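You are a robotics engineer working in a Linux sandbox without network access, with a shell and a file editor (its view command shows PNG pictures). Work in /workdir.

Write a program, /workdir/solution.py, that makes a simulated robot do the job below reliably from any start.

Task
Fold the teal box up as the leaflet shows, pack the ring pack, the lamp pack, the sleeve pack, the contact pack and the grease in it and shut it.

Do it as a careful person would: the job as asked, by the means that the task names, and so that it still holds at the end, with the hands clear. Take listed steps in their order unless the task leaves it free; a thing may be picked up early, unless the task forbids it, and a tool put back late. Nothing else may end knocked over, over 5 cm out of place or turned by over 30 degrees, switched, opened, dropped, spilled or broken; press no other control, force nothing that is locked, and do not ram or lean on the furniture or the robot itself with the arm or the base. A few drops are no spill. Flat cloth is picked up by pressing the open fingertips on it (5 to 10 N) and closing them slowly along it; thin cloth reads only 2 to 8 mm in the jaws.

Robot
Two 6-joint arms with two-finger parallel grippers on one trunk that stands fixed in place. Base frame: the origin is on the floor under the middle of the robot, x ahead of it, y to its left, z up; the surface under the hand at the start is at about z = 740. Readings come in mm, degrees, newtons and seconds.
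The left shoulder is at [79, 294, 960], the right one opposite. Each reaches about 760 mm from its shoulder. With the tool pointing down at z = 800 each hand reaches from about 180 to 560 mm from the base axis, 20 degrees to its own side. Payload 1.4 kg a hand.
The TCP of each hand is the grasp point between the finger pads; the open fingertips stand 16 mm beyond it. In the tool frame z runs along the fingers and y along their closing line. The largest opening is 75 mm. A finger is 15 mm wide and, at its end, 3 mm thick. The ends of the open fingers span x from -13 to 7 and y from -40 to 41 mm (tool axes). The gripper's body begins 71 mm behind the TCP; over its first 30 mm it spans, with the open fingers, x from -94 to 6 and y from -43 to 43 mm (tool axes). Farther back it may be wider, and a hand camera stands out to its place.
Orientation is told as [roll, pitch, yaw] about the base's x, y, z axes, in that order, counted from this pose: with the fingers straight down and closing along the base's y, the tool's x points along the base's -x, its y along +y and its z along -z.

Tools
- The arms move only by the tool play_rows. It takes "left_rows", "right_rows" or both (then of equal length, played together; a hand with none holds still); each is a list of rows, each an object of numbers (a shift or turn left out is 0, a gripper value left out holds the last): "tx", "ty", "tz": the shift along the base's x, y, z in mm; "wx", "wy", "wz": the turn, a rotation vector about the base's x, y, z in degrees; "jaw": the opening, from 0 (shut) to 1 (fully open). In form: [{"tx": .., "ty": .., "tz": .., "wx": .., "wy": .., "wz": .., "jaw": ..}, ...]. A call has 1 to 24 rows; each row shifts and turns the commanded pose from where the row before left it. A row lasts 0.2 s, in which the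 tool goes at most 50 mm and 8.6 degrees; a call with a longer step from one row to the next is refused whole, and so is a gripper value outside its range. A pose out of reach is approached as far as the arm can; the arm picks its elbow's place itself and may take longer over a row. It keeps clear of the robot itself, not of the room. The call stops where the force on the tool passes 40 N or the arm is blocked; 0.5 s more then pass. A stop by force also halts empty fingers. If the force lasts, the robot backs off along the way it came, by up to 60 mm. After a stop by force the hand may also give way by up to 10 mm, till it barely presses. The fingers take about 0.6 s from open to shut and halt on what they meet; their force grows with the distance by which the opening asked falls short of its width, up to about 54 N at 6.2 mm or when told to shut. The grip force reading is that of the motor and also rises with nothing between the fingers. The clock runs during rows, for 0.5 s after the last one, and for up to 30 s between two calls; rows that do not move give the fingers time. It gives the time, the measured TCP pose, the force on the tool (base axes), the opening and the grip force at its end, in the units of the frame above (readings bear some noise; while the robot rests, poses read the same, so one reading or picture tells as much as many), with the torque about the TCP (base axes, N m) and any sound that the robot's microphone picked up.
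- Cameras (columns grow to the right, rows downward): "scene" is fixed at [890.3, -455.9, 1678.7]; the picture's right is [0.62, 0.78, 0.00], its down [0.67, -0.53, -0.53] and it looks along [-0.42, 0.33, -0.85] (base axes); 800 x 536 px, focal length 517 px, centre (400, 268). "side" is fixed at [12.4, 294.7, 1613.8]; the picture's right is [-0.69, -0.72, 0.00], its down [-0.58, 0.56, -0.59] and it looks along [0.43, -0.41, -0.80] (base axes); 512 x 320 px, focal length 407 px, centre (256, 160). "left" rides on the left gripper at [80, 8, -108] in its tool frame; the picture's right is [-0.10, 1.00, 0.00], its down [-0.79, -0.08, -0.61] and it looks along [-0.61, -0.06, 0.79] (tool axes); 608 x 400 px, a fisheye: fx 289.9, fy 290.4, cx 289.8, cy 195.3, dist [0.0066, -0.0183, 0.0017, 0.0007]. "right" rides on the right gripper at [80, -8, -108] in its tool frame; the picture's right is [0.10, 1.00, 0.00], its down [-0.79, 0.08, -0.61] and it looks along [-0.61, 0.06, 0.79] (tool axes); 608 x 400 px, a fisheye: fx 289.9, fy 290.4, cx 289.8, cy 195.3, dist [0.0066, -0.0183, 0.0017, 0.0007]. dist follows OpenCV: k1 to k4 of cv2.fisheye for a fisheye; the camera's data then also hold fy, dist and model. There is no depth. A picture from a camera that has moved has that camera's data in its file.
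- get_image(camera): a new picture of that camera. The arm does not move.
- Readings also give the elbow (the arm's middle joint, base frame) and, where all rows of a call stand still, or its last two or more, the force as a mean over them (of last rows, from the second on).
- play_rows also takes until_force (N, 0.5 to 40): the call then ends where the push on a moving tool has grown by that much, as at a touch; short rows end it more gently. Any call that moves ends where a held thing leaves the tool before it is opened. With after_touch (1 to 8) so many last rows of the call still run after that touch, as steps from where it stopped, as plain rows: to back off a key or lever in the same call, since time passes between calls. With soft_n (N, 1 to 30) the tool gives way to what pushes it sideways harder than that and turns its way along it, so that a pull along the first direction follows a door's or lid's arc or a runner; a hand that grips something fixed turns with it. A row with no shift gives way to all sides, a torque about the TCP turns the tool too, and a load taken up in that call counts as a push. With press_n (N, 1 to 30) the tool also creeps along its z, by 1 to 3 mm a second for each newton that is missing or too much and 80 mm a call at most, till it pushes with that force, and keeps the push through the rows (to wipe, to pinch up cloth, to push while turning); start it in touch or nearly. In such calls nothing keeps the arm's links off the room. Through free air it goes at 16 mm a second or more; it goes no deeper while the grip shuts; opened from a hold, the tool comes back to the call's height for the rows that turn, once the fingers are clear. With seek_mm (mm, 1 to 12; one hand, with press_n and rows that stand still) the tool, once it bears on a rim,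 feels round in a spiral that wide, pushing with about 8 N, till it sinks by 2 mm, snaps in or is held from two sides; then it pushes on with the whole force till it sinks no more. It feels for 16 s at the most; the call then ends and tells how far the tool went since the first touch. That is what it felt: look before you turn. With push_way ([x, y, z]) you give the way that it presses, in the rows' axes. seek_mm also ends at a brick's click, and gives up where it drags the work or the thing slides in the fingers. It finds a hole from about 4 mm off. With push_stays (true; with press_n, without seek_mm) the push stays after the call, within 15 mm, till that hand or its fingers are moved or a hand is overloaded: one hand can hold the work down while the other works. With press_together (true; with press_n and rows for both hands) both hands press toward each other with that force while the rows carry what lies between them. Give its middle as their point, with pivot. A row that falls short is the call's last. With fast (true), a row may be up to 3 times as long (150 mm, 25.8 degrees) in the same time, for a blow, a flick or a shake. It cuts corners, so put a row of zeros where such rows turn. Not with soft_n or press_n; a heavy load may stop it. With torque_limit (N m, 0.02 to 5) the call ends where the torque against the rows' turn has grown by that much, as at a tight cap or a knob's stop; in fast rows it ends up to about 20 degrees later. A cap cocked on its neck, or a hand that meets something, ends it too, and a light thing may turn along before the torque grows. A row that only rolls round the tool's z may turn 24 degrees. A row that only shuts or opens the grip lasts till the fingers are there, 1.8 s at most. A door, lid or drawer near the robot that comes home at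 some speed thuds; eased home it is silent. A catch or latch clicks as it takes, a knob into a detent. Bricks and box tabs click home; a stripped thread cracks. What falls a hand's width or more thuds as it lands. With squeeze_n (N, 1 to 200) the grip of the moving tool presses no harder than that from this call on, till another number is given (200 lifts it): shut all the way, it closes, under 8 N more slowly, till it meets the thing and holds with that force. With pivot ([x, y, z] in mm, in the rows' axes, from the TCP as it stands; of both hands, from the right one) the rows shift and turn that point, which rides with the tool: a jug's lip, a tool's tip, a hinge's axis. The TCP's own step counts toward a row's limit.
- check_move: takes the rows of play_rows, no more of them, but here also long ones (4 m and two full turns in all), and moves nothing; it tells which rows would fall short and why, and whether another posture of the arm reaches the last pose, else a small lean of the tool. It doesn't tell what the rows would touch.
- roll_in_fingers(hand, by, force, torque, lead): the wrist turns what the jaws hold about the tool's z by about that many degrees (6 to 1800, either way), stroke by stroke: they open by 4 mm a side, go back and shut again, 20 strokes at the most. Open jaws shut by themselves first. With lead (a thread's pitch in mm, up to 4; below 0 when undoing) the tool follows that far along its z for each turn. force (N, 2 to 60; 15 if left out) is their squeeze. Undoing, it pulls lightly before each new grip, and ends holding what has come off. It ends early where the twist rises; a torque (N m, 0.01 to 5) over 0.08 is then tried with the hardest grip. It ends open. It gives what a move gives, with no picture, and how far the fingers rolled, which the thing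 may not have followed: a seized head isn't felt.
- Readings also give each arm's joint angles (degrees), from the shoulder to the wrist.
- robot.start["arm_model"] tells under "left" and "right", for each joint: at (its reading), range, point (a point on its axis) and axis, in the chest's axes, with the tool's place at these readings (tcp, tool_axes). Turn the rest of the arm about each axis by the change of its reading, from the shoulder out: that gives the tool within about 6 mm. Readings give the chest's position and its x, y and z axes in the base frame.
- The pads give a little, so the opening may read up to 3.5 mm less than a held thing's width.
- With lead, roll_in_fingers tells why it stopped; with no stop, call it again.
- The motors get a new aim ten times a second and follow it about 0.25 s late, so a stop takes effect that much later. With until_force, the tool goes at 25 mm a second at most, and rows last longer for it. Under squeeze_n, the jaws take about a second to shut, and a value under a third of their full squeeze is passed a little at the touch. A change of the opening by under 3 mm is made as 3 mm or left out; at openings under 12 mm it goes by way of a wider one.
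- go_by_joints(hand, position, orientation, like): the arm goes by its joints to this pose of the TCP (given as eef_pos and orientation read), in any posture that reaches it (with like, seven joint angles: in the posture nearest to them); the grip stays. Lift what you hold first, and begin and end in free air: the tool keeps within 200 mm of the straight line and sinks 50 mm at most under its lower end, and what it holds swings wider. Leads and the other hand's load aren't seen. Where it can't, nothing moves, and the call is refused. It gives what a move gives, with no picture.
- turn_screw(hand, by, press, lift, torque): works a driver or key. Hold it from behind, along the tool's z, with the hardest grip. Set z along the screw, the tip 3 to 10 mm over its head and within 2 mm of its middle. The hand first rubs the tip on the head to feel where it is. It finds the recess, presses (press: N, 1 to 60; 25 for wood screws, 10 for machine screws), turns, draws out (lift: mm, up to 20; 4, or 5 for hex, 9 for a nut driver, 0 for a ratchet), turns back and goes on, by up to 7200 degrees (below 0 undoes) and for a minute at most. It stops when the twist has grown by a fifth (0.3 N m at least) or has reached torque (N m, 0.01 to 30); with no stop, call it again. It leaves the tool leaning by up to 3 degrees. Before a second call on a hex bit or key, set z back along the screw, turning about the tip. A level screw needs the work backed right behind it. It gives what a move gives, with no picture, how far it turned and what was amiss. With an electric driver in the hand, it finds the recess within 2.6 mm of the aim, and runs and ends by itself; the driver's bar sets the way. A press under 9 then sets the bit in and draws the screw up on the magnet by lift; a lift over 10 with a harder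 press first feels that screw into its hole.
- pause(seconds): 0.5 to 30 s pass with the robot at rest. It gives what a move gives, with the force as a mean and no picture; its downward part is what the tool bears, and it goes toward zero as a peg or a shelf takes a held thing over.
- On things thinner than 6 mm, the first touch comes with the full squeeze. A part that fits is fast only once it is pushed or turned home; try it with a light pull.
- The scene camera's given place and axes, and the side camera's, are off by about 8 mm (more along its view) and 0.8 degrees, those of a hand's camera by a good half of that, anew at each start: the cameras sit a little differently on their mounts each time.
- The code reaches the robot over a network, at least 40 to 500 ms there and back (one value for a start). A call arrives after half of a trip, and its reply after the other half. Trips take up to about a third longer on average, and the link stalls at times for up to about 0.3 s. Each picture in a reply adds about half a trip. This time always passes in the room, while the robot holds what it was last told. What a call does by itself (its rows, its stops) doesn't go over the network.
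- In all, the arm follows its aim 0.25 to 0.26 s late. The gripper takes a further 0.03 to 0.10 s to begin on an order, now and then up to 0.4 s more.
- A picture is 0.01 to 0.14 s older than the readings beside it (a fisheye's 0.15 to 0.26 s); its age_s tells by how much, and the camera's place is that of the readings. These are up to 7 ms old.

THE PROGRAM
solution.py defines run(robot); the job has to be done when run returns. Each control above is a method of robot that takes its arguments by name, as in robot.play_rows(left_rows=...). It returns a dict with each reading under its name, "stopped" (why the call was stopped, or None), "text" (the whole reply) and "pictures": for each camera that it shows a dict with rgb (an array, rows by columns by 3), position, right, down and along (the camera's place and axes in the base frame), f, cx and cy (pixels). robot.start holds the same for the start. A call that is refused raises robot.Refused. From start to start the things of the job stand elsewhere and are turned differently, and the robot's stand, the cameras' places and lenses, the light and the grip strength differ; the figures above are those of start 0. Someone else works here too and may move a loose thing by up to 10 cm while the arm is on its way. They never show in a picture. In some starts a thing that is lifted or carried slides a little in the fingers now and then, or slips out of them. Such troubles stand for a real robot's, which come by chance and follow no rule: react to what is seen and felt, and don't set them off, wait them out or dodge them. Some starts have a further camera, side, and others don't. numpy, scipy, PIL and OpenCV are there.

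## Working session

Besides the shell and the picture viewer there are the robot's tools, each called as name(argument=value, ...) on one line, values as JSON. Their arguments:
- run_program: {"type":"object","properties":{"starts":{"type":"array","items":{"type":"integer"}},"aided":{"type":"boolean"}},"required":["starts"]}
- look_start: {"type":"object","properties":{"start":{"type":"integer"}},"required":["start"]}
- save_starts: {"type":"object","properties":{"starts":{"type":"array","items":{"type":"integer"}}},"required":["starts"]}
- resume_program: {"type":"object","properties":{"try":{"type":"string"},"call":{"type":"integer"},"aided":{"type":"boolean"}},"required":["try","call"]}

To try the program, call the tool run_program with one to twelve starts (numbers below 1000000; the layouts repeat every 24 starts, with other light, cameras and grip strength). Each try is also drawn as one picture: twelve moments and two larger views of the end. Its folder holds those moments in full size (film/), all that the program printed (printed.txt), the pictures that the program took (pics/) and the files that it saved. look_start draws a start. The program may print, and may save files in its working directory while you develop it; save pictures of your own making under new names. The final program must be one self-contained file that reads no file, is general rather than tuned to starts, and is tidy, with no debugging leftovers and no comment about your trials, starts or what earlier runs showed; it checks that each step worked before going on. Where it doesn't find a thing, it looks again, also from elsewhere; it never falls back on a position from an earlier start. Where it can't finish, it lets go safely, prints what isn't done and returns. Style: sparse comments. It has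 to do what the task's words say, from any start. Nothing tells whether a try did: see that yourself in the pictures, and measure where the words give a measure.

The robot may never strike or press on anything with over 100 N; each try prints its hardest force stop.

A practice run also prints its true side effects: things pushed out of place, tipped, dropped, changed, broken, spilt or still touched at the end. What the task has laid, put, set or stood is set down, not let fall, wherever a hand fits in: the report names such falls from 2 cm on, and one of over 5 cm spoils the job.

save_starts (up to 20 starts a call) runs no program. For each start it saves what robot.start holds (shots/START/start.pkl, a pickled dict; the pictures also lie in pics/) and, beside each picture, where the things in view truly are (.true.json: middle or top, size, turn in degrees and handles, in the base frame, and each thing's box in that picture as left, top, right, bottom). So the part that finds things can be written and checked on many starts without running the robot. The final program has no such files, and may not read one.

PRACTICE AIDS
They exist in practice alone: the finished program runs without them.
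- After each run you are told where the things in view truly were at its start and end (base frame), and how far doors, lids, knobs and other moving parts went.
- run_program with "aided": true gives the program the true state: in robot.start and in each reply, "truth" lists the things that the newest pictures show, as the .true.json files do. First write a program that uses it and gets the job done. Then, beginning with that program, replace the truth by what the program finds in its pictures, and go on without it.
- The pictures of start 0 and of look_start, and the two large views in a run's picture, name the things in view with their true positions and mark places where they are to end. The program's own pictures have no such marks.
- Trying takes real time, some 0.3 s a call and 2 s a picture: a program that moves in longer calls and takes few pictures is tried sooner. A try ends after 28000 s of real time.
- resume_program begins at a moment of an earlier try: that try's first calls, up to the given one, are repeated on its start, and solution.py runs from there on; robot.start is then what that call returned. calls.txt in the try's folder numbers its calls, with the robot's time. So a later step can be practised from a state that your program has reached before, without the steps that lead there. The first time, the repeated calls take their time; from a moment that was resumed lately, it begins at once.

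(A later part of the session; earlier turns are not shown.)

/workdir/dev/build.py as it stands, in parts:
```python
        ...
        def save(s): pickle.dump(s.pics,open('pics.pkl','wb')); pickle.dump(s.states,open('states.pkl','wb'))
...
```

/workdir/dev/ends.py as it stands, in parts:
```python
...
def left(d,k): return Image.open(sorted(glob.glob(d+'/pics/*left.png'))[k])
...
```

View /workdir/view/seq500.png

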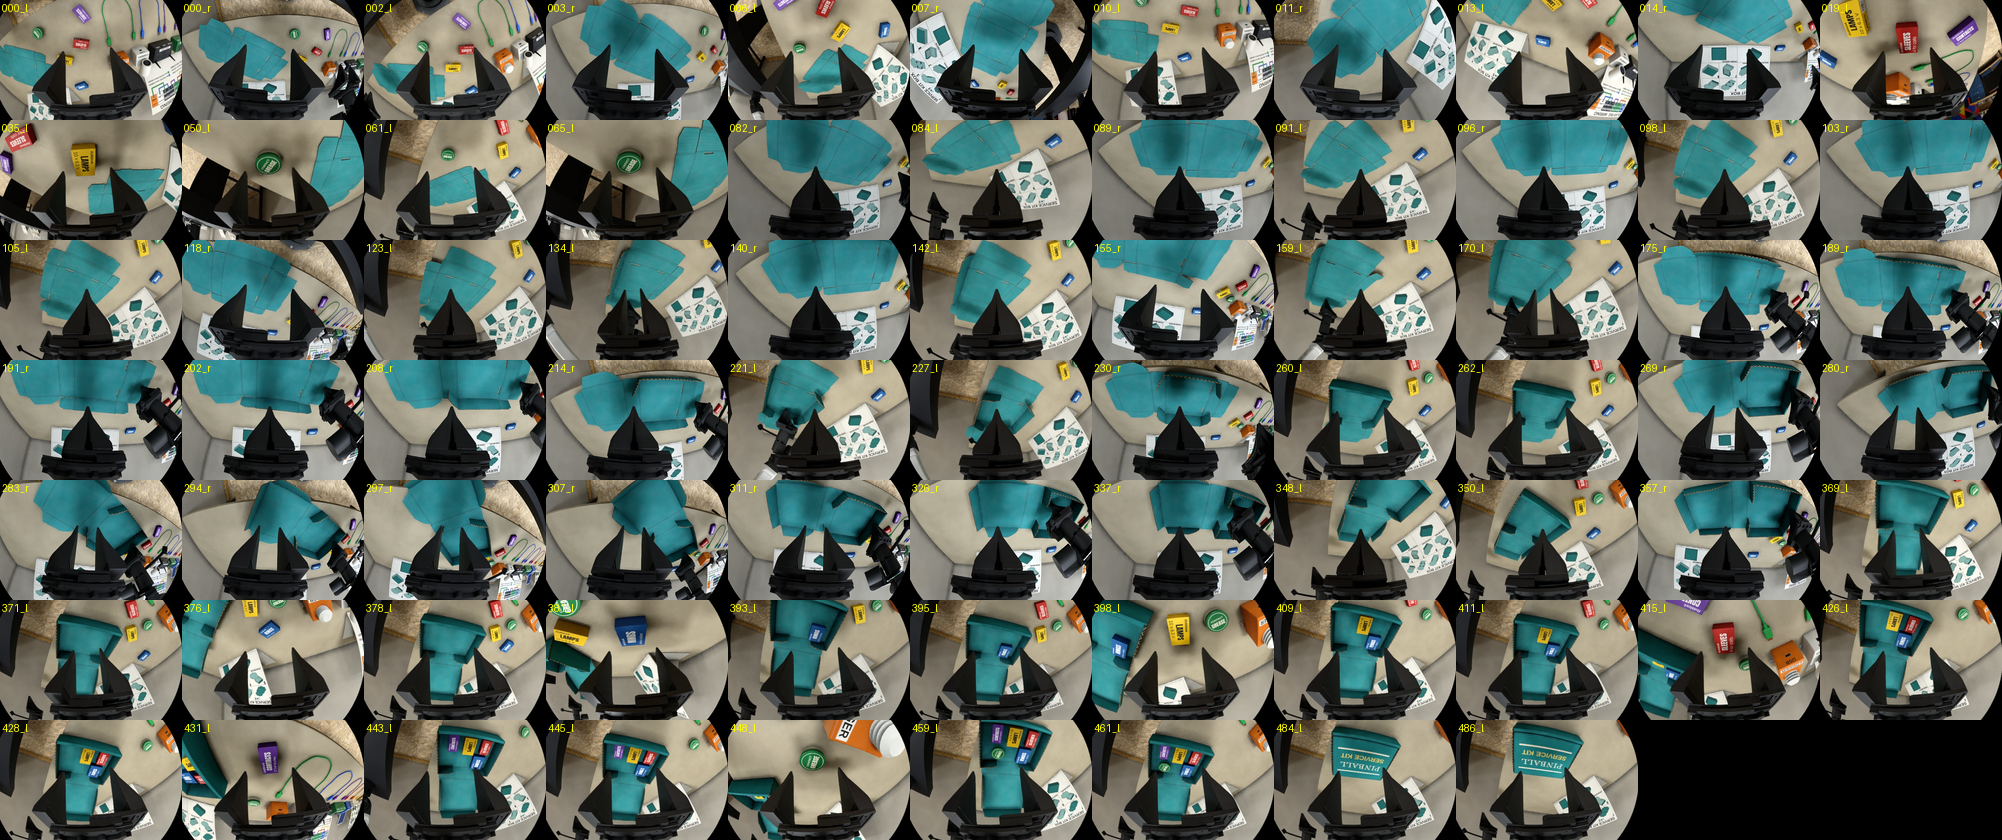

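View /workdir/view/seq510.png

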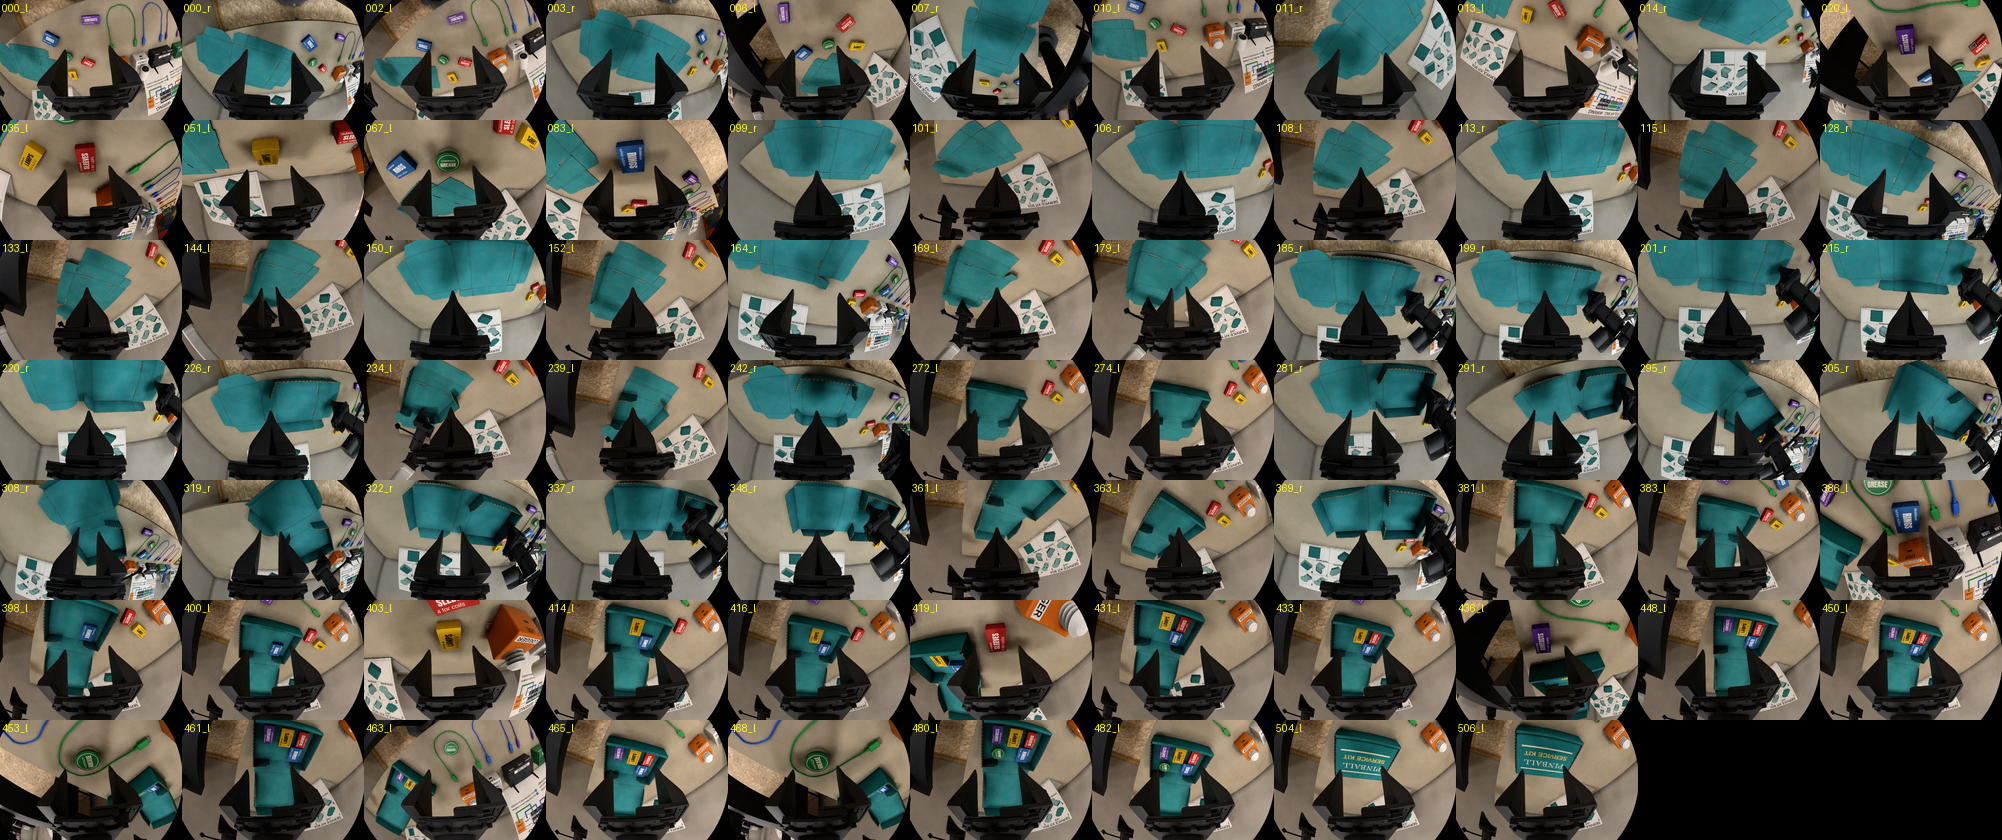

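```bash
cd /workdir && python3 - <<'EOF'
import glob,json
from PIL import Image,ImageDraw
rows=[]
for d in sorted(glob.glob('runs/092_*')):
    r=[]
    for f in sorted(glob.glob(d+'/pics/*left.png')):
        j=json.load(open(f[:-4]+'.json')); z=j['position'][2]
        if z<985 and int(f.split('/')[-1][:3])>14: r.append((f,z))
    rows.append((d,r)); print(d[-3:],[(f.split('/')[-1][:3],round(z)) for f,z in r])
w,h=152,100; n=max(len(r) for _,r in rows)
S=Image.new('RGB',(w*n,h*12))
for y,(d,r) in enumerate(rows):
    for x,(f,z) in enumerate(r):
        im=Image.open(f).convert('RGB').resize((w,h),Image.LANCZOS); ImageDraw.Draw(im).text((2,2),d[-3:]+' '+f.split('/')[-1][:3],fill='yellow'); S.paste(im,(x*w,y*h))
S.save('view/grabs.png')
EOF
```

```text
500 [('019', 888), ('035', 888), ('050', 883), ('065', 885), ('084', 978), ('381', 846), ('398', 908), ('415', 882), ('431', 887), ('448', 886)]
501 [('020', 879), ('035', 877), ('050', 866), ('067', 882), ('083', 882), ('385', 892), ('401', 881), ('418', 882), ('435', 873), ('452', 891)]
502 [('019', 884), ('328', 889), ('345', 880), ('362', 883), ('379', 872), ('395', 878)]
503 [('021', 882), ('037', 884), ('331', 872), ('349', 870), ('366', 883), ('383', 883), ('400', 880)]
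504 [('021', 880), ('036', 899), ('331', 877), ('348', 862), ('364', 880), ('381', 878), ('398', 888)]
505 [('019', 885), ('037', 886), ('052', 884), ('068', 826), ('083', 869), ('372', 880), ('388', 881), ('405', 859), ('423', 853), ('439', 879)]
506 [('019', 879), ('324', 882), ('342', 905), ('359', 880), ('375', 877), ('405', 878)]
507 [('020', 879), ('035', 880), ('346', 882), ('364', 840), ('382', 882), ('398', 885), ('416', 882)]
508 [('019', 881), ('035', 882), ('338', 883), ('354', 881), ('371', 883), ('388', 884), ('405', 872)]
509 [('019', 878), ('035', 883), ('051', 882), ('365', 883), ('381', 856), ('398', 879), ('415', 909), ('431', 881)]
510 [('020', 881), ('035', 883), ('051', 822), ('067', 884), ('083', 881), ('101', 968), ('386', 882), ('403', 854), ('419', 886), ('436', 883), ('453', 881), ('468', 880)]
511 [('020', 882), ('322', 843), ('340', 887), ('357', 881), ('373', 878), ('390', 886)]
```

View /workdir/view/grabs.png

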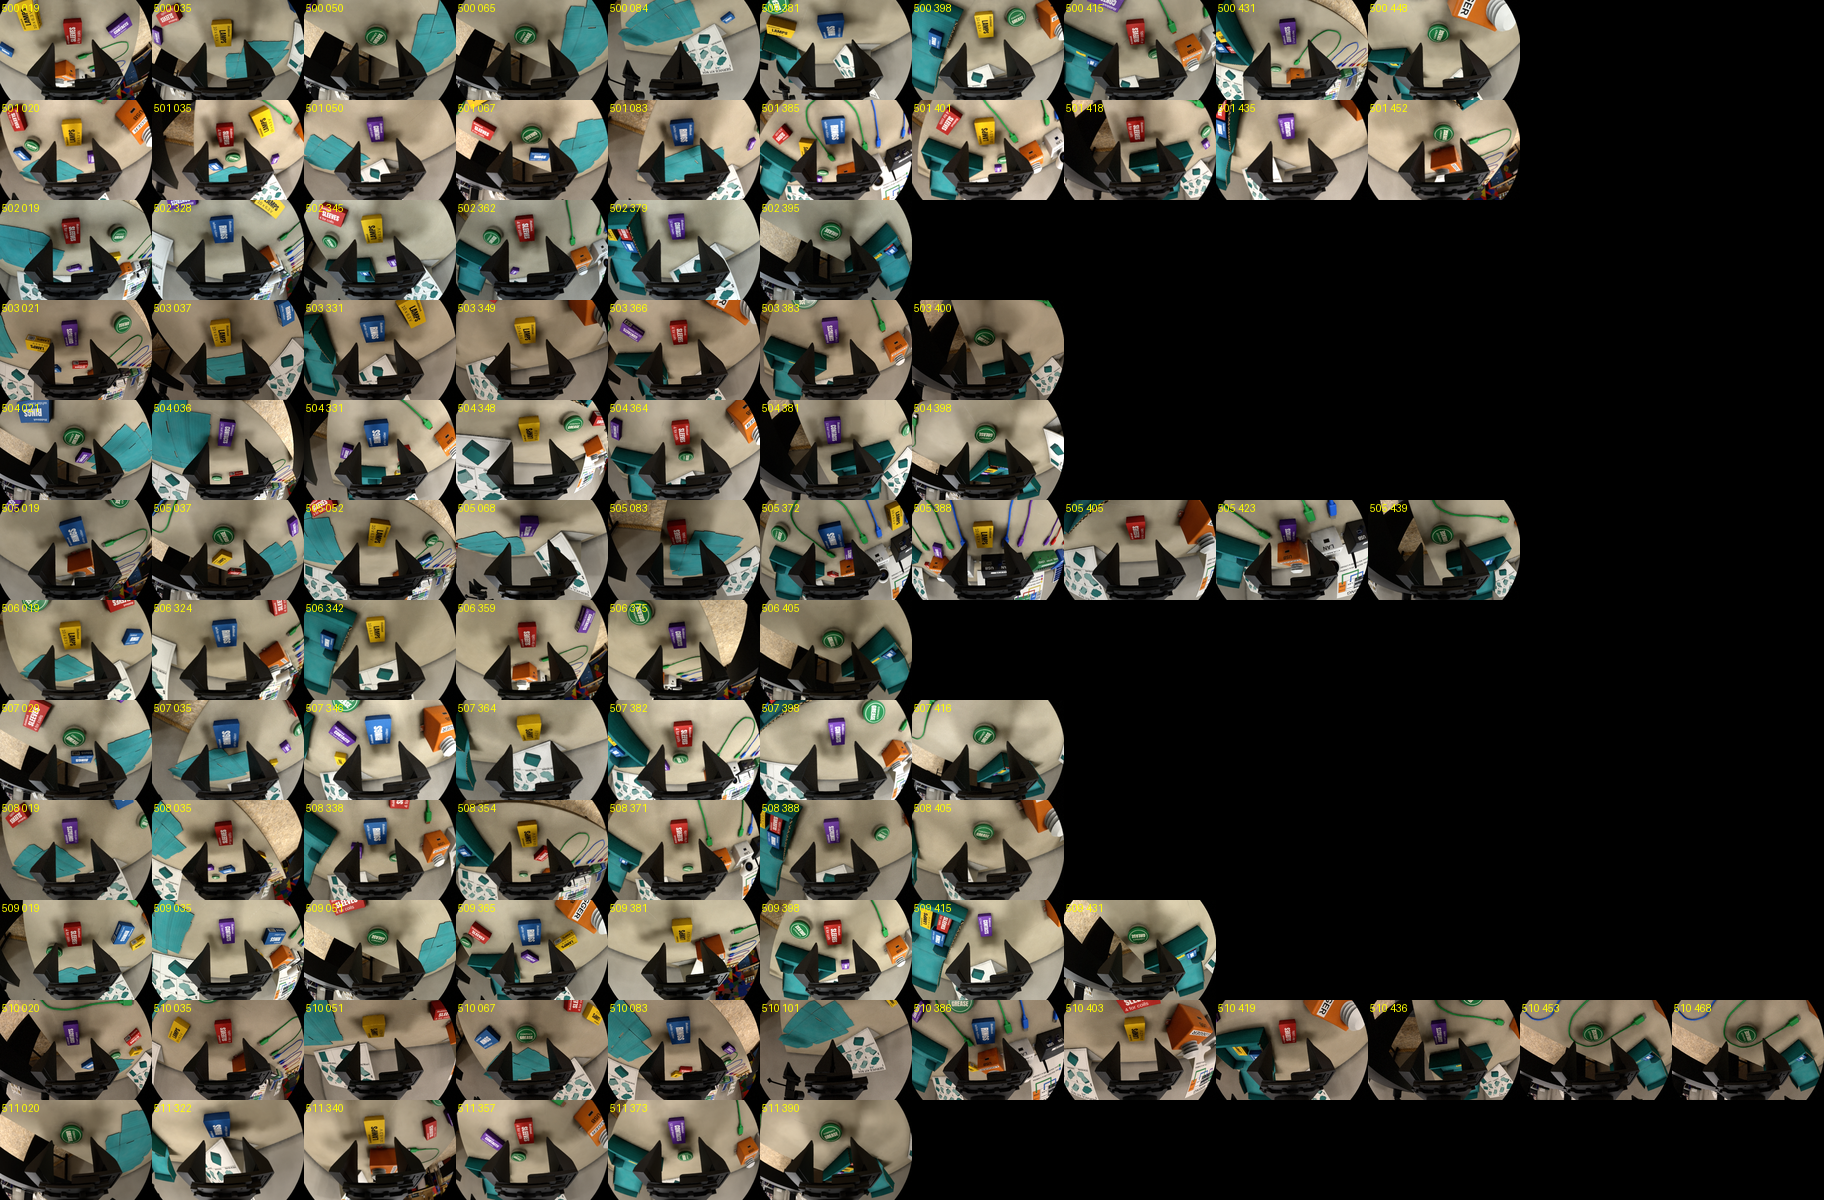

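View /workdir/view/seq506.png

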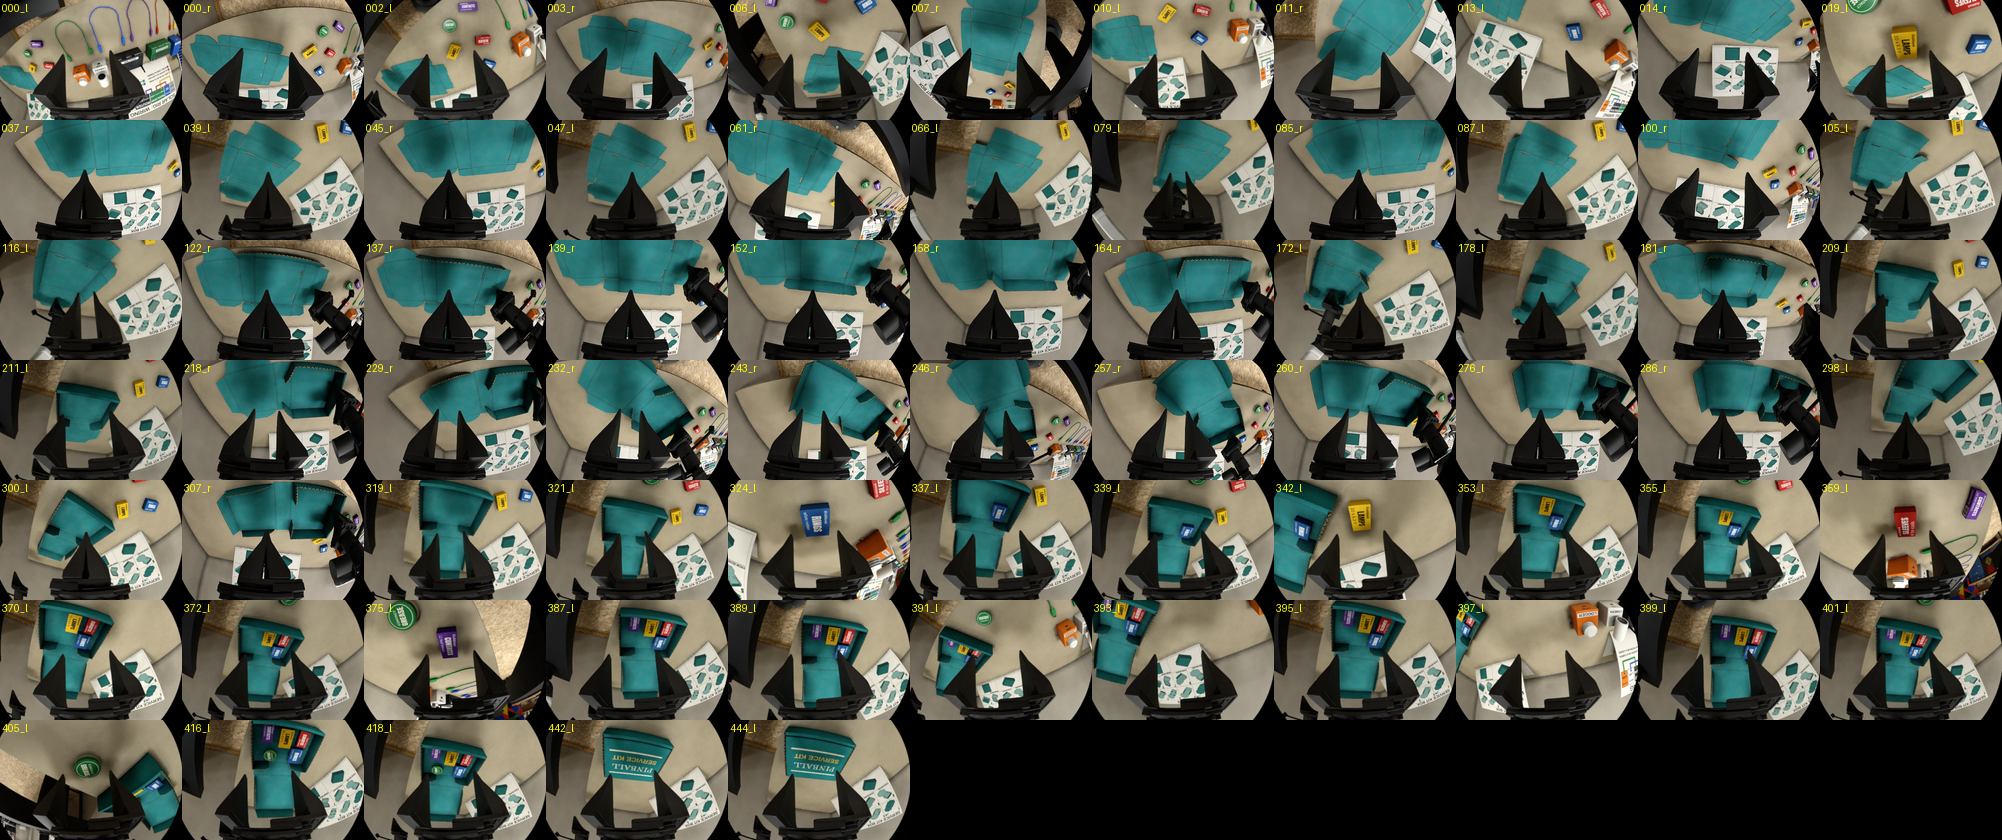

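run_program(starts=[512,513,514], aided=true)

```text
start 512: the program ran to its end; ended at 500 s after 256 calls; force stops 0; side effects: none; picture: runs/093_start512/film.png
truly, at the start (base frame, mm): teal box middle [505.0, 21.0, 741.0], turned 161.0 degrees; ring pack middle [612.0, 309.0, 750.0], turned -54.0 degrees; teal box inside top [505.0, 19.0, 743.0], turned 161.0 degrees; lamp pack middle [536.0, 373.0, 751.0], turned -38.0 degrees; sleeve pack middle [393.0, 244.0, 750.0], turned -137.0 degrees; contact pack middle [462.0, 310.0, 749.0], turned 155.0 degrees; grease middle [301.0, 219.0, 750.0], turned -89.0 degrees; teal box right back ear middle [347.0, -43.0, 741.0], turned to 0.0 degrees (shut 90.0, open 0.0); green patch lead middle [287.0, 473.0, 743.0]; teal box right side middle [384.0, 63.0, 741.0], turned to 0.0 degrees (shut 90.0, open 0.0); green patch plug middle [405.0, 439.0, 745.0], turned -78.0 degrees; teal box right lid wing middle [320.0, -152.0, 741.0], turned to 0.0 degrees (shut 90.0, open 0.0); green patch plug middle [382.0, 551.0, 745.0], turned -78.0 degrees; teal box back wall middle [468.0, -86.0, 741.0], turned to -0.0 degrees (shut 90.0, open 0.0); teal box right front ear middle [422.0, 169.0, 741.0], turned to -0.0 degrees (shut 90.0, open 0.0); blue patch plug middle [374.0, 596.0, 746.0], turned -78.0 degrees
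truly, at the end (base frame, mm): teal box middle [447.0, -41.0, 742.0], turned -171.0 degrees; ring pack middle [612.0, 309.0, 750.0], turned -54.0 degrees; teal box inside top [448.0, -43.0, 743.0], turned -171.0 degrees; lamp pack middle [536.0, 373.0, 751.0], turned -38.0 degrees; sleeve pack middle [393.0, 244.0, 750.0], turned -137.0 degrees; contact pack middle [462.0, 310.0, 749.0], turned 155.0 degrees; grease middle [301.0, 219.0, 750.0], turned -89.0 degrees; teal box right side middle [347.0, -56.0, 768.0], turned to 89.0 degrees (shut 90.0, open 0.0); teal box right back ear middle [388.0, -132.0, 769.0], turned to 93.8 degrees (shut 90.0, open 0.0); teal box right front ear middle [363.0, 31.0, 769.0], turned to 89.6 degrees (shut 90.0, open 0.0); teal box wall top middle [435.0, 42.0, 795.0], turned to 86.7 degrees (shut 90.0, open 0.0); teal box inner wall middle [436.0, 38.0, 769.0], turned to 92.6 degrees (shut 90.0, open 0.0); teal box front wall middle [435.0, 45.0, 768.0], turned to 89.5 degrees (shut 90.0, open 0.0); teal box back wall middle [464.0, -153.0, 741.0], turned to -0.0 degrees (shut 90.0, open 0.0); teal box left back ear middle [531.0, -111.0, 769.0], turned to 93.6 degrees (shut 90.0, open 0.0); teal box right lid wing middle [388.0, -277.0, 762.0], turned to 98.4 degrees (shut 90.0, open 0.0)
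truly, parts that move: teal box right back ear turns from 90 (shut) to 0 (open) degrees: 0 at the start, -25 to 172 on the way, 93.8 at the end; teal box right side turns from 90 (shut) to 0 (open) degrees: 0 at the start, -0.1 to 147.2 on the way, 89 at the end; teal box right lid wing turns from 90 (shut) to 0 (open) degrees: 0 at the start, 0 to 172 on the way, 98.4 at the end; teal box back wall turns from 90 (shut) to 0 (open) degrees: -0 at the start, -2.6 to 3.7 on the way, -0 at the end; teal box right front ear turns from 90 (shut) to 0 (open) degrees: -0 at the start, -25.9 to 143.9 on the way, 89.6 at the end; teal box lid flap turns from 90 (shut) to 0 (open) degrees: 0 at the start, 0 to 132.2 on the way, 66.8 at the end; teal box lid turns from 90 (shut) to 0 (open) degrees: 0 at the start, -2.5 to 20 on the way, 0 at the end; teal box left lid wing turns from 90 (shut) to 0 (open) degrees: 0 at the start, 0 to 172 on the way, 97.9 at the end

start 513: the program ran to its end; ended at 605 s after 265 calls; force stops 0; side effects: none; picture: runs/093_start513/film.png
truly, at the start (base frame, mm): teal box middle [460.0, -162.0, 741.0], turned 168.0 degrees; ring pack middle [521.0, 155.0, 750.0], turned 33.0 degrees; teal box inside top [459.0, -164.0, 743.0], turned 168.0 degrees; lamp pack middle [466.0, 255.0, 751.0], turned -99.0 degrees; sleeve pack middle [315.0, 63.0, 750.0], turned -1.0 degrees; contact pack middle [351.0, 165.0, 749.0], turned -94.0 degrees; grease middle [385.0, 310.0, 750.0], turned 112.0 degrees; green patch lead middle [252.0, 438.0, 743.0]; teal box right side middle [334.0, -136.0, 741.0], turned to 0.0 degrees (shut 90.0, open 0.0); blue patch lead middle [220.0, 595.0, 743.0]; green patch plug middle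 [346.0, 516.0, 745.0], turned -78.0 degrees; blue patch plug middle [339.0, 561.0, 746.0], turned -78.0 degrees; teal box right front ear middle [357.0, -26.0, 741.0], turned to -0.0 degrees (shut 90.0, open 0.0); green patch plug middle [369.0, 404.0, 745.0], turned -78.0 degrees; teal box right back ear middle [312.0, -246.0, 741.0], turned to 0.0 degrees (shut 90.0, open 0.0); blue patch plug middle [316.0, 673.0, 746.0], turned -78.0 degrees
truly, at the end (base frame, mm): teal box middle [438.0, -36.0, 742.0], turned -171.0 degrees; ring pack middle [521.0, 155.0, 750.0], turned 33.0 degrees; teal box inside top [438.0, -38.0, 743.0], turned -171.0 degrees; lamp pack middle [466.0, 255.0, 751.0], turned -99.0 degrees; sleeve pack middle [276.0, 115.0, 750.0], turned -77.0 degrees; contact pack middle [351.0, 165.0, 749.0], turned -94.0 degrees; grease middle [385.0, 310.0, 750.0], turned 112.0 degrees; teal box right side middle [337.0, -52.0, 768.0], turned to 88.9 degrees (shut 90.0, open 0.0); teal box right back ear middle [378.0, -127.0, 769.0], turned to 94.8 degrees (shut 90.0, open 0.0); teal box right front ear middle [354.0, 35.0, 769.0], turned to 89.6 degrees (shut 90.0, open 0.0); teal box wall top middle [426.0, 46.0, 795.0], turned to 83.4 degrees (shut 90.0, open 0.0); teal box inner wall middle [426.0, 42.0, 769.0], turned to 95.8 degrees (shut 90.0, open 0.0); teal box front wall middle [425.0, 49.0, 768.0], turned to 89.5 degrees (shut 90.0, open 0.0); teal box back wall middle [455.0, -148.0, 741.0], turned to -0.0 degrees (shut 90.0, open 0.0); teal box left back ear middle [522.0, -105.0, 769.0], turned to 94.8 degrees (shut 90.0, open 0.0); teal box right lid wing middle [379.0, -273.0, 762.0], turned to 99.0 degrees (shut 90.0, open 0.0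)
truly, parts that move: teal box right side turns from 90 (shut) to 0 (open) degrees: 0 at the start, 0 to 147.2 on the way, 88.9 at the end; teal box right front ear turns from 90 (shut) to 0 (open) degrees: -0 at the start, -26.3 to 138 on the way, 89.6 at the end; teal box right back ear turns from 90 (shut) to 0 (open) degrees: 0 at the start, -25.2 to 172 on the way, 94.8 at the end; teal box right lid wing turns from 90 (shut) to 0 (open) degrees: 0 at the start, 0 to 172 on the way, 99 at the end; teal box back wall turns from 90 (shut) to 0 (open) degrees: -0 at the start, -2.7 to 3.6 on the way, -0 at the end; teal box lid turns from 90 (shut) to 0 (open) degrees: 0 at the start, -0.4 to 19.5 on the way, 0 at the end; teal box lid flap turns from 90 (shut) to 0 (open) degrees: 0 at the start, 0 to 133.2 on the way, 68.2 at the end; teal box left back ear turns from 90 (shut) to 0 (open) degrees: 0 at the start, -4 to 172 on the way, 94.8 at the end

start 514: the program ran to its end; ended at 620 s after 293 calls; force stops 0; side effects: none; picture: runs/093_start514/film.png
truly, at the start (base frame, mm): teal box middle [486.0, -191.0, 741.0], turned -171.0 degrees; ring pack middle [522.0, 178.0, 750.0], turned -64.0 degrees; teal box inside top [487.0, -193.0, 743.0], turned -171.0 degrees; lamp pack middle [417.0, 151.0, 751.0], turned 20.0 degrees; sleeve pack middle [271.0, -4.0, 750.0], turned 23.0 degrees; contact pack middle [343.0, 77.0, 749.0], turned -116.0 degrees; grease middle [240.0, 95.0, 750.0], turned -71.0 degrees; teal box right front ear middle [343.0, -99.0, 741.0], turned to -0.0 degrees (shut 90.0, open 0.0); teal box right side middle [360.0, -210.0, 741.0], turned to 0.0 degrees (shut 90.0, open 0.0); teal box front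 wall middle [469.0, -79.0, 741.0], turned to -0.0 degrees (shut 90.0, open 0.0); teal box wall top middle [465.0, -49.0, 741.0], turned to -0.0 degrees (shut 90.0, open 0.0); teal box inner wall middle [461.0, -20.0, 741.0], turned to -0.0 degrees (shut 90.0, open 0.0); teal box right back ear middle [376.0, -321.0, 741.0], turned to 0.0 degrees (shut 90.0, open 0.0); green patch plug middle [369.0, 333.0, 745.0], turned -78.0 degrees; green patch lead middle [252.0, 367.0, 743.0]; teal box back wall middle [503.0, -303.0, 741.0], turned to -0.0 degrees (shut 90.0, open 0.0)
truly, at the end (base frame, mm): teal box middle [445.0, -46.0, 742.0], turned -172.0 degrees; ring pack middle [522.0, 178.0, 750.0], turned -64.0 degrees; teal box inside top [445.0, -47.0, 743.0], turned -172.0 degrees; lamp pack middle [416.0, 181.0, 751.0], turned -19.0 degrees; sleeve pack middle [336.0, 237.0, 750.0], turned 167.0 degrees; contact pack middle [316.0, 161.0, 749.0], turned 151.0 degrees; grease middle [240.0, 95.0, 750.0], turned -71.0 degrees; teal box right side middle [344.0, -59.0, 768.0], turned to 89.1 degrees (shut 90.0, open 0.0); teal box right back ear middle [384.0, -135.0, 768.0], turned to 94.5 degrees (shut 90.0, open 0.0); teal box right front ear middle [362.0, 27.0, 768.0], turned to 89.6 degrees (shut 90.0, open 0.0); teal box wall top middle [434.0, 37.0, 795.0], turned to 87.2 degrees (shut 90.0, open 0.0); teal box inner wall middle [434.0, 33.0, 769.0], turned to 92.0 degrees (shut 90.0, open 0.0); teal box front wall middle [434.0, 41.0, 768.0], turned to 89.5 degrees (shut 90.0, open 0.0); teal box back wall middle [460.0, -158.0, 741.0], turned to -0.0 degrees (shut 90.0, open 0.0); teal box left back ear middle [528.0, -116.0, 768.0], turned to 94.0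 degrees (shut 90.0, open 0.0); teal box right lid wing middle [381.0, -280.0, 764.0], turned to 96.6 degrees (shut 90.0, open 0.0)
truly, parts that move: teal box right front ear turns from 90 (shut) to 0 (open) degrees: -0 at the start, -27.9 to 140.5 on the way, 89.6 at the end; teal box right side turns from 90 (shut) to 0 (open) degrees: 0 at the start, 0 to 148.1 on the way, 89.1 at the end; teal box front wall turns from 90 (shut) to 0 (open) degrees: -0 at the start, -1 to 90.6 on the way, 89.5 at the end; teal box wall top turns from 90 (shut) to 0 (open) degrees: -0 at the start, -0.2 to 98 on the way, 87.2 at the end; teal box inner wall turns from 90 (shut) to 0 (open) degrees: -0 at the start, -0.4 to 110 on the way, 92 at the end; teal box right back ear turns from 90 (shut) to 0 (open) degrees: 0 at the start, -27.4 to 172 on the way, 94.5 at the end; teal box back wall turns from 90 (shut) to 0 (open) degrees: -0 at the start, -2.7 to 3.7 on the way, -0 at the end; teal box right lid wing turns from 90 (shut) to 0 (open) degrees: 0 at the start, 0 to 172 on the way, 96.6 at the end
```

```bash
cd /workdir && cp keep/solution092.py solution.py && cmp solution.py runs/092_start500/solution.py && echo restored; for s in 512 513 514; do echo "#### $s"; awk '/^== 11/{p=1} p' runs/093_start$s/out.txt | grep -E "^==|FAULT|Rw|Flap=|Not done|wing:|flap:|HALT|STOP|Trace|Error" | cut -c1-170 | head -40; done
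```

```text
restored
#### 512
== 11 bending the near wing after #162 real 29
FAULT ('near wing', 98)
#174 bend t=341 r[78 231 146] e[0 -1 4] F[3 -1 0] o2/55 | 439,-123,194 t21 z787 Rw=37 Lid=6
#175 bend t=343 l[32 -86 41] e[-1 -1 1] F[2 -7 2] o9/55 r[96 239 37] e[-4 0 6] F[2 -1 2] o2/55 | 425,-128,193 t10 z761 Rw=95 Lid=2
#176 bend t=346 r[150 239 55] e[3 0 1] F[-3 2 -4] o30/0 | 426,-127,194 t10 z760 Rw=47
#185 bend t=361 r[78 230 146] e[0 -1 4] F[2 -1 1] o2/56 | 435,-125,194 t21 z788 Rw=38
#186 bend t=364 l[34 -83 41] e[2 2 1] F[-3 7 1] o9/56 r[87 240 30] e[-2 0 2] F[6 -2 0] o2/55 | 422,-132,193 t10 z760 Rw=122 Lid=3
#187 bend t=367 r[134 240 68] e[1 1 3] F[-4 3 -2] o30/0 | Rw=61 Lid=4
 fit right ok 262/1 e[-0.8 -3.9 -0.1] RBe:53/63 Rw:70/61 T:79/88
== 12 bending the flap after #191 real 34
 fit right ok 211/3 e[3.8 -0.3 -1.6] RBe:42/63 Rw:71/61 T:79/88 I:100/93
#198 bend t=384 r[1 298 147] e[1 5 1] F[0 4 1] o2/55 | 444,-23,164 t18 z769 Flap=39 Lid=7
#199 bend t=387 l[36 -84 28] e[-1 1 2] F[9 -2 1] o9/55 r[-2 280 32] e[-2 -7 1] F[3 1 1] o2/55 | 443,-27,164 t1 z743 Flap=132 Lid=6 T=87
#200 bend t=391 r[2 317 81] e[2 -1 1] F[1 0 -2] o30/0 | 443,-28,164 t1 z743 Flap=67 Lid=4
== 13 bending the far wing after #204 real 36
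== 14 creasing the back ears after #217 real 38
== 15 creasing the wings after #228 real 40
#245 lay t=481 r[119 234 33] e[7 -1 2] F[4 0 2] o0/42 | Rw=64
#246 lay t=482 r[89 234 32] e[7 -1 0] F[4 0 -3] o0/42 | Rw=109
#247 lay t=483 r[86 233 31] e[12 -2 0] F[7 0 1] o0/42 | Rw=113
#248 lay t=484 r[84 233 30] e[14 -2 -1] F[7 1 0] o0/42 | Rw=117
#249 lay t=485 r[73 233 21] e[16 -2 -2] F[11 0 4] o0/43 | Rw=145
#250 lay t=486 r[68 233 21] e[16 -2 -1] F[7 -1 2] o0/42 | Rw=149
#251 lay t=491 r[65 236 7] e[4 1 -1] F[-1 0 7] o0/42 | 447,-41,189 Rw=172
#252 lay t=494 r[134 235 103] e[2 0 2] F[-1 -1 -2] o0/42 | Rw=98
HALTED
#### 513
== 11 bending the near wing after #166 real 33
FAULT ('near wing', 75)
#178 bend t=413 r[77 232 145] e[-1 1 3] F[1 0 1] o2/58 | 436,-120,195 t21 z787 Rw=37 Lid=6 I=97
#179 bend t=415 l[31 -88 41] e[-3 -6 1] F[-6 7 0] o9/58 r[104 242 35] e[-5 2 7] F[6 -5 8] o2/58 | 424,-124,195 t10 z759 Rw=71 Lid=1 I=96
#180 bend t=419 r[153 239 39] e[-3 0 -4] F[-2 1 -5] o30/0 | 424,-125,195 t10 z759 Rw=34
#190 bend t=438 r[76 232 144] e[-2 1 2] F[1 1 0] o2/58 | Rw=38
#191 bend t=441 l[32 -87 41] e[-2 -3 1] F[-3 3 2] o9/58 r[85 242 28] e[-4 2 0] F[6 -3 0] o2/58 | 423,-129,194 t10 z760 Rw=122 Lid=3
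#192 bend t=444 r[129 242 63] e[-4 3 -2] F[-3 2 -2] o30/0 | 423,-129,193 t10 z760 Rw=62
== 12 bending the flap after #196 real 38
#203 bend t=465 r[0 301 143] e[0 8 -4] F[0 3 0] o2/58 | 440,-26,163 t19 z769 Lid=5 Flap=43 I=97
#204 bend t=469 l[30 -86 26] e[-1 1 0] F[3 0 0] o9/58 r[1 280 29] e[1 -7 -2] F[3 1 4] o2/58 | 436,-33,163 t1 z744 Lid=4 Flap=133
#205 bend t=473 r[-1 318 77] e[-1 0 -3] F[0 -2 -3] o30/0 | 437,-33,164 t2 z744 Flap=68
== 13 bending the far wing after #209 real 40
== 14 creasing the back ears after #222 real 43
 fit right ok 304/0 e[0.6 -0.1 -0.2] RBe:13/67 Rw:71/62 T:75/84
 fit right ok 277/4 e[0.8 -1.4 0. ] RBe:13/67 Rw:69/62 T:74/84
== 15 creasing the wings after #236 real 47
#255 lay t=584 r[117 233 31] e[5 -2 -1] F[5 0 2] o0/44 | Rw=65
#256 lay t=586 r[88 232 30] e[6 -3 -2] F[5 0 0] o0/44 | Rw=109
#257 lay t=587 r[87 232 30] e[11 -3 -2] F[6 0 1] o0/45 | 438,-36,188 Rw=112
#258 lay t=588 r[83 232 28] e[13 -3 -3] F[6 0 2] o0/45 | 438,-36,189 Rw=119
#259 lay t=590 r[72 233 18] e[15 -2 -4] F[9 -1 4] o0/45 | Rw=149
#260 lay t=595 r[70 235 7] e[7 0 -1] F[0 -1 11] o0/44 | Rw=172
#261 lay t=598 r[132 236 98] e[0 1 -4] F[2 -2 -2] o0/44 | Rw=99
HALTED
#### 514
== 11 bending the near wing after #190 real 34
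FAULT ('near wing', 106)
#202 bend t=428 r[79 232 147] e[1 0 5] F[2 0 0] o2/56 | 438,-122,195 t21 z787 T=88 Rw=33 Lid=6
#203 bend t=431 l[30 -90 40] e[-2 -4 0] F[-1 -1 2] o9/56 r[92 240 41] e[-5 0 11] F[6 -3 4] o2/56 | 424,-127,194 t10 z760 Rw=100 Lid=1
#204 bend t=434 r[144 239 60] e[1 0 1] F[-2 2 -4] o30/0 | Rw=50 Lid=3
#213 bend t=450 r[80 231 146] e[1 0 5] F[1 0 1] o2/56 | 436,-126,193 t21 z788 Rw=38 Lid=5
#214 bend t=453 l[31 -88 39] e[0 -2 -1] F[-2 1 0] o9/56 r[85 239 35] e[-4 0 6] F[6 -4 1] o2/56 | 420,-131,192 t10 z759 Rw=121 Lid=2
#215 bend t=457 r[133 239 67] e[0 0 1] F[-3 4 -3] o30/0 | 421,-130,193 t10 z759 Rw=61 Lid=3
== 12 bending the flap after #219 real 38
FAULT ('flap', 100)
#226 bend t=476 r[2 300 146] e[2 6 0] F[-2 3 0] o2/56 | 444,-21,164 t19 z769 Lid=6 Flap=41
#227 bend t=478 l[31 -89 26] e[-1 -2 0] F[3 0 0] o9/57 r[1 292 38] e[1 -6 2] F[7 3 1] o2/56 | 443,-24,164 t1 z743 Lid=3 Flap=99
#228 bend t=482 r[4 337 71] e[4 -1 -1] F[2 -1 -3] o30/0 | Flap=49
#237 bend t=496 r[1 296 149] e[1 3 3] F[0 1 1] o2/56 | 446,-21,164 t19 z769 Flap=40
#238 bend t=499 l[28 -84 26] e[-1 -2 0] F[6 -2 1] o9/56 r[1 282 30] e[1 -5 0] F[-1 0 3] o2/56 | 444,-24,164 t1 z743 Lid=6 Flap=131
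#239 bend t=503 r[3 317 79] e[3 0 -1] F[0 0 -1] o30/0 | Lid=5 Flap=67
== 13 bending the far wing after #243 real 43
== 14 creasing the back ears after #256 real 46
 fit right ok 329/0 e[0.3 0. -0.6] T:73/88 I:101/92 RBe:14/66 Rw:70/61
== 15 creasing the wings after #267 real 49
#276 lay t=582 r[-86 236 33] e[-4 1 1] F[-10 0 -2] o0/43 | 445,-46,188 Lid=0 Lw=121 Flap=66
#285 lay t=603 r[88 234 32] e[6 -1 0] F[1 1 0] o0/43 | Rw=99
#286 lay t=604 r[85 234 31] e[9 -1 0] F[5 0 2] o0/42 | Rw=105
#287 lay t=605 r[71 234 23] e[8 -1 0] F[6 0 5] o0/43 | Rw=136
#288 lay t=611 r[65 236 6] e[0 1 -1] F[0 0 7] o0/43 | Rw=172
#289 lay t=613 r[136 235 100] e[3 0 -1] F[0 0 -2] o0/44 | Rw=97
HALTED
```

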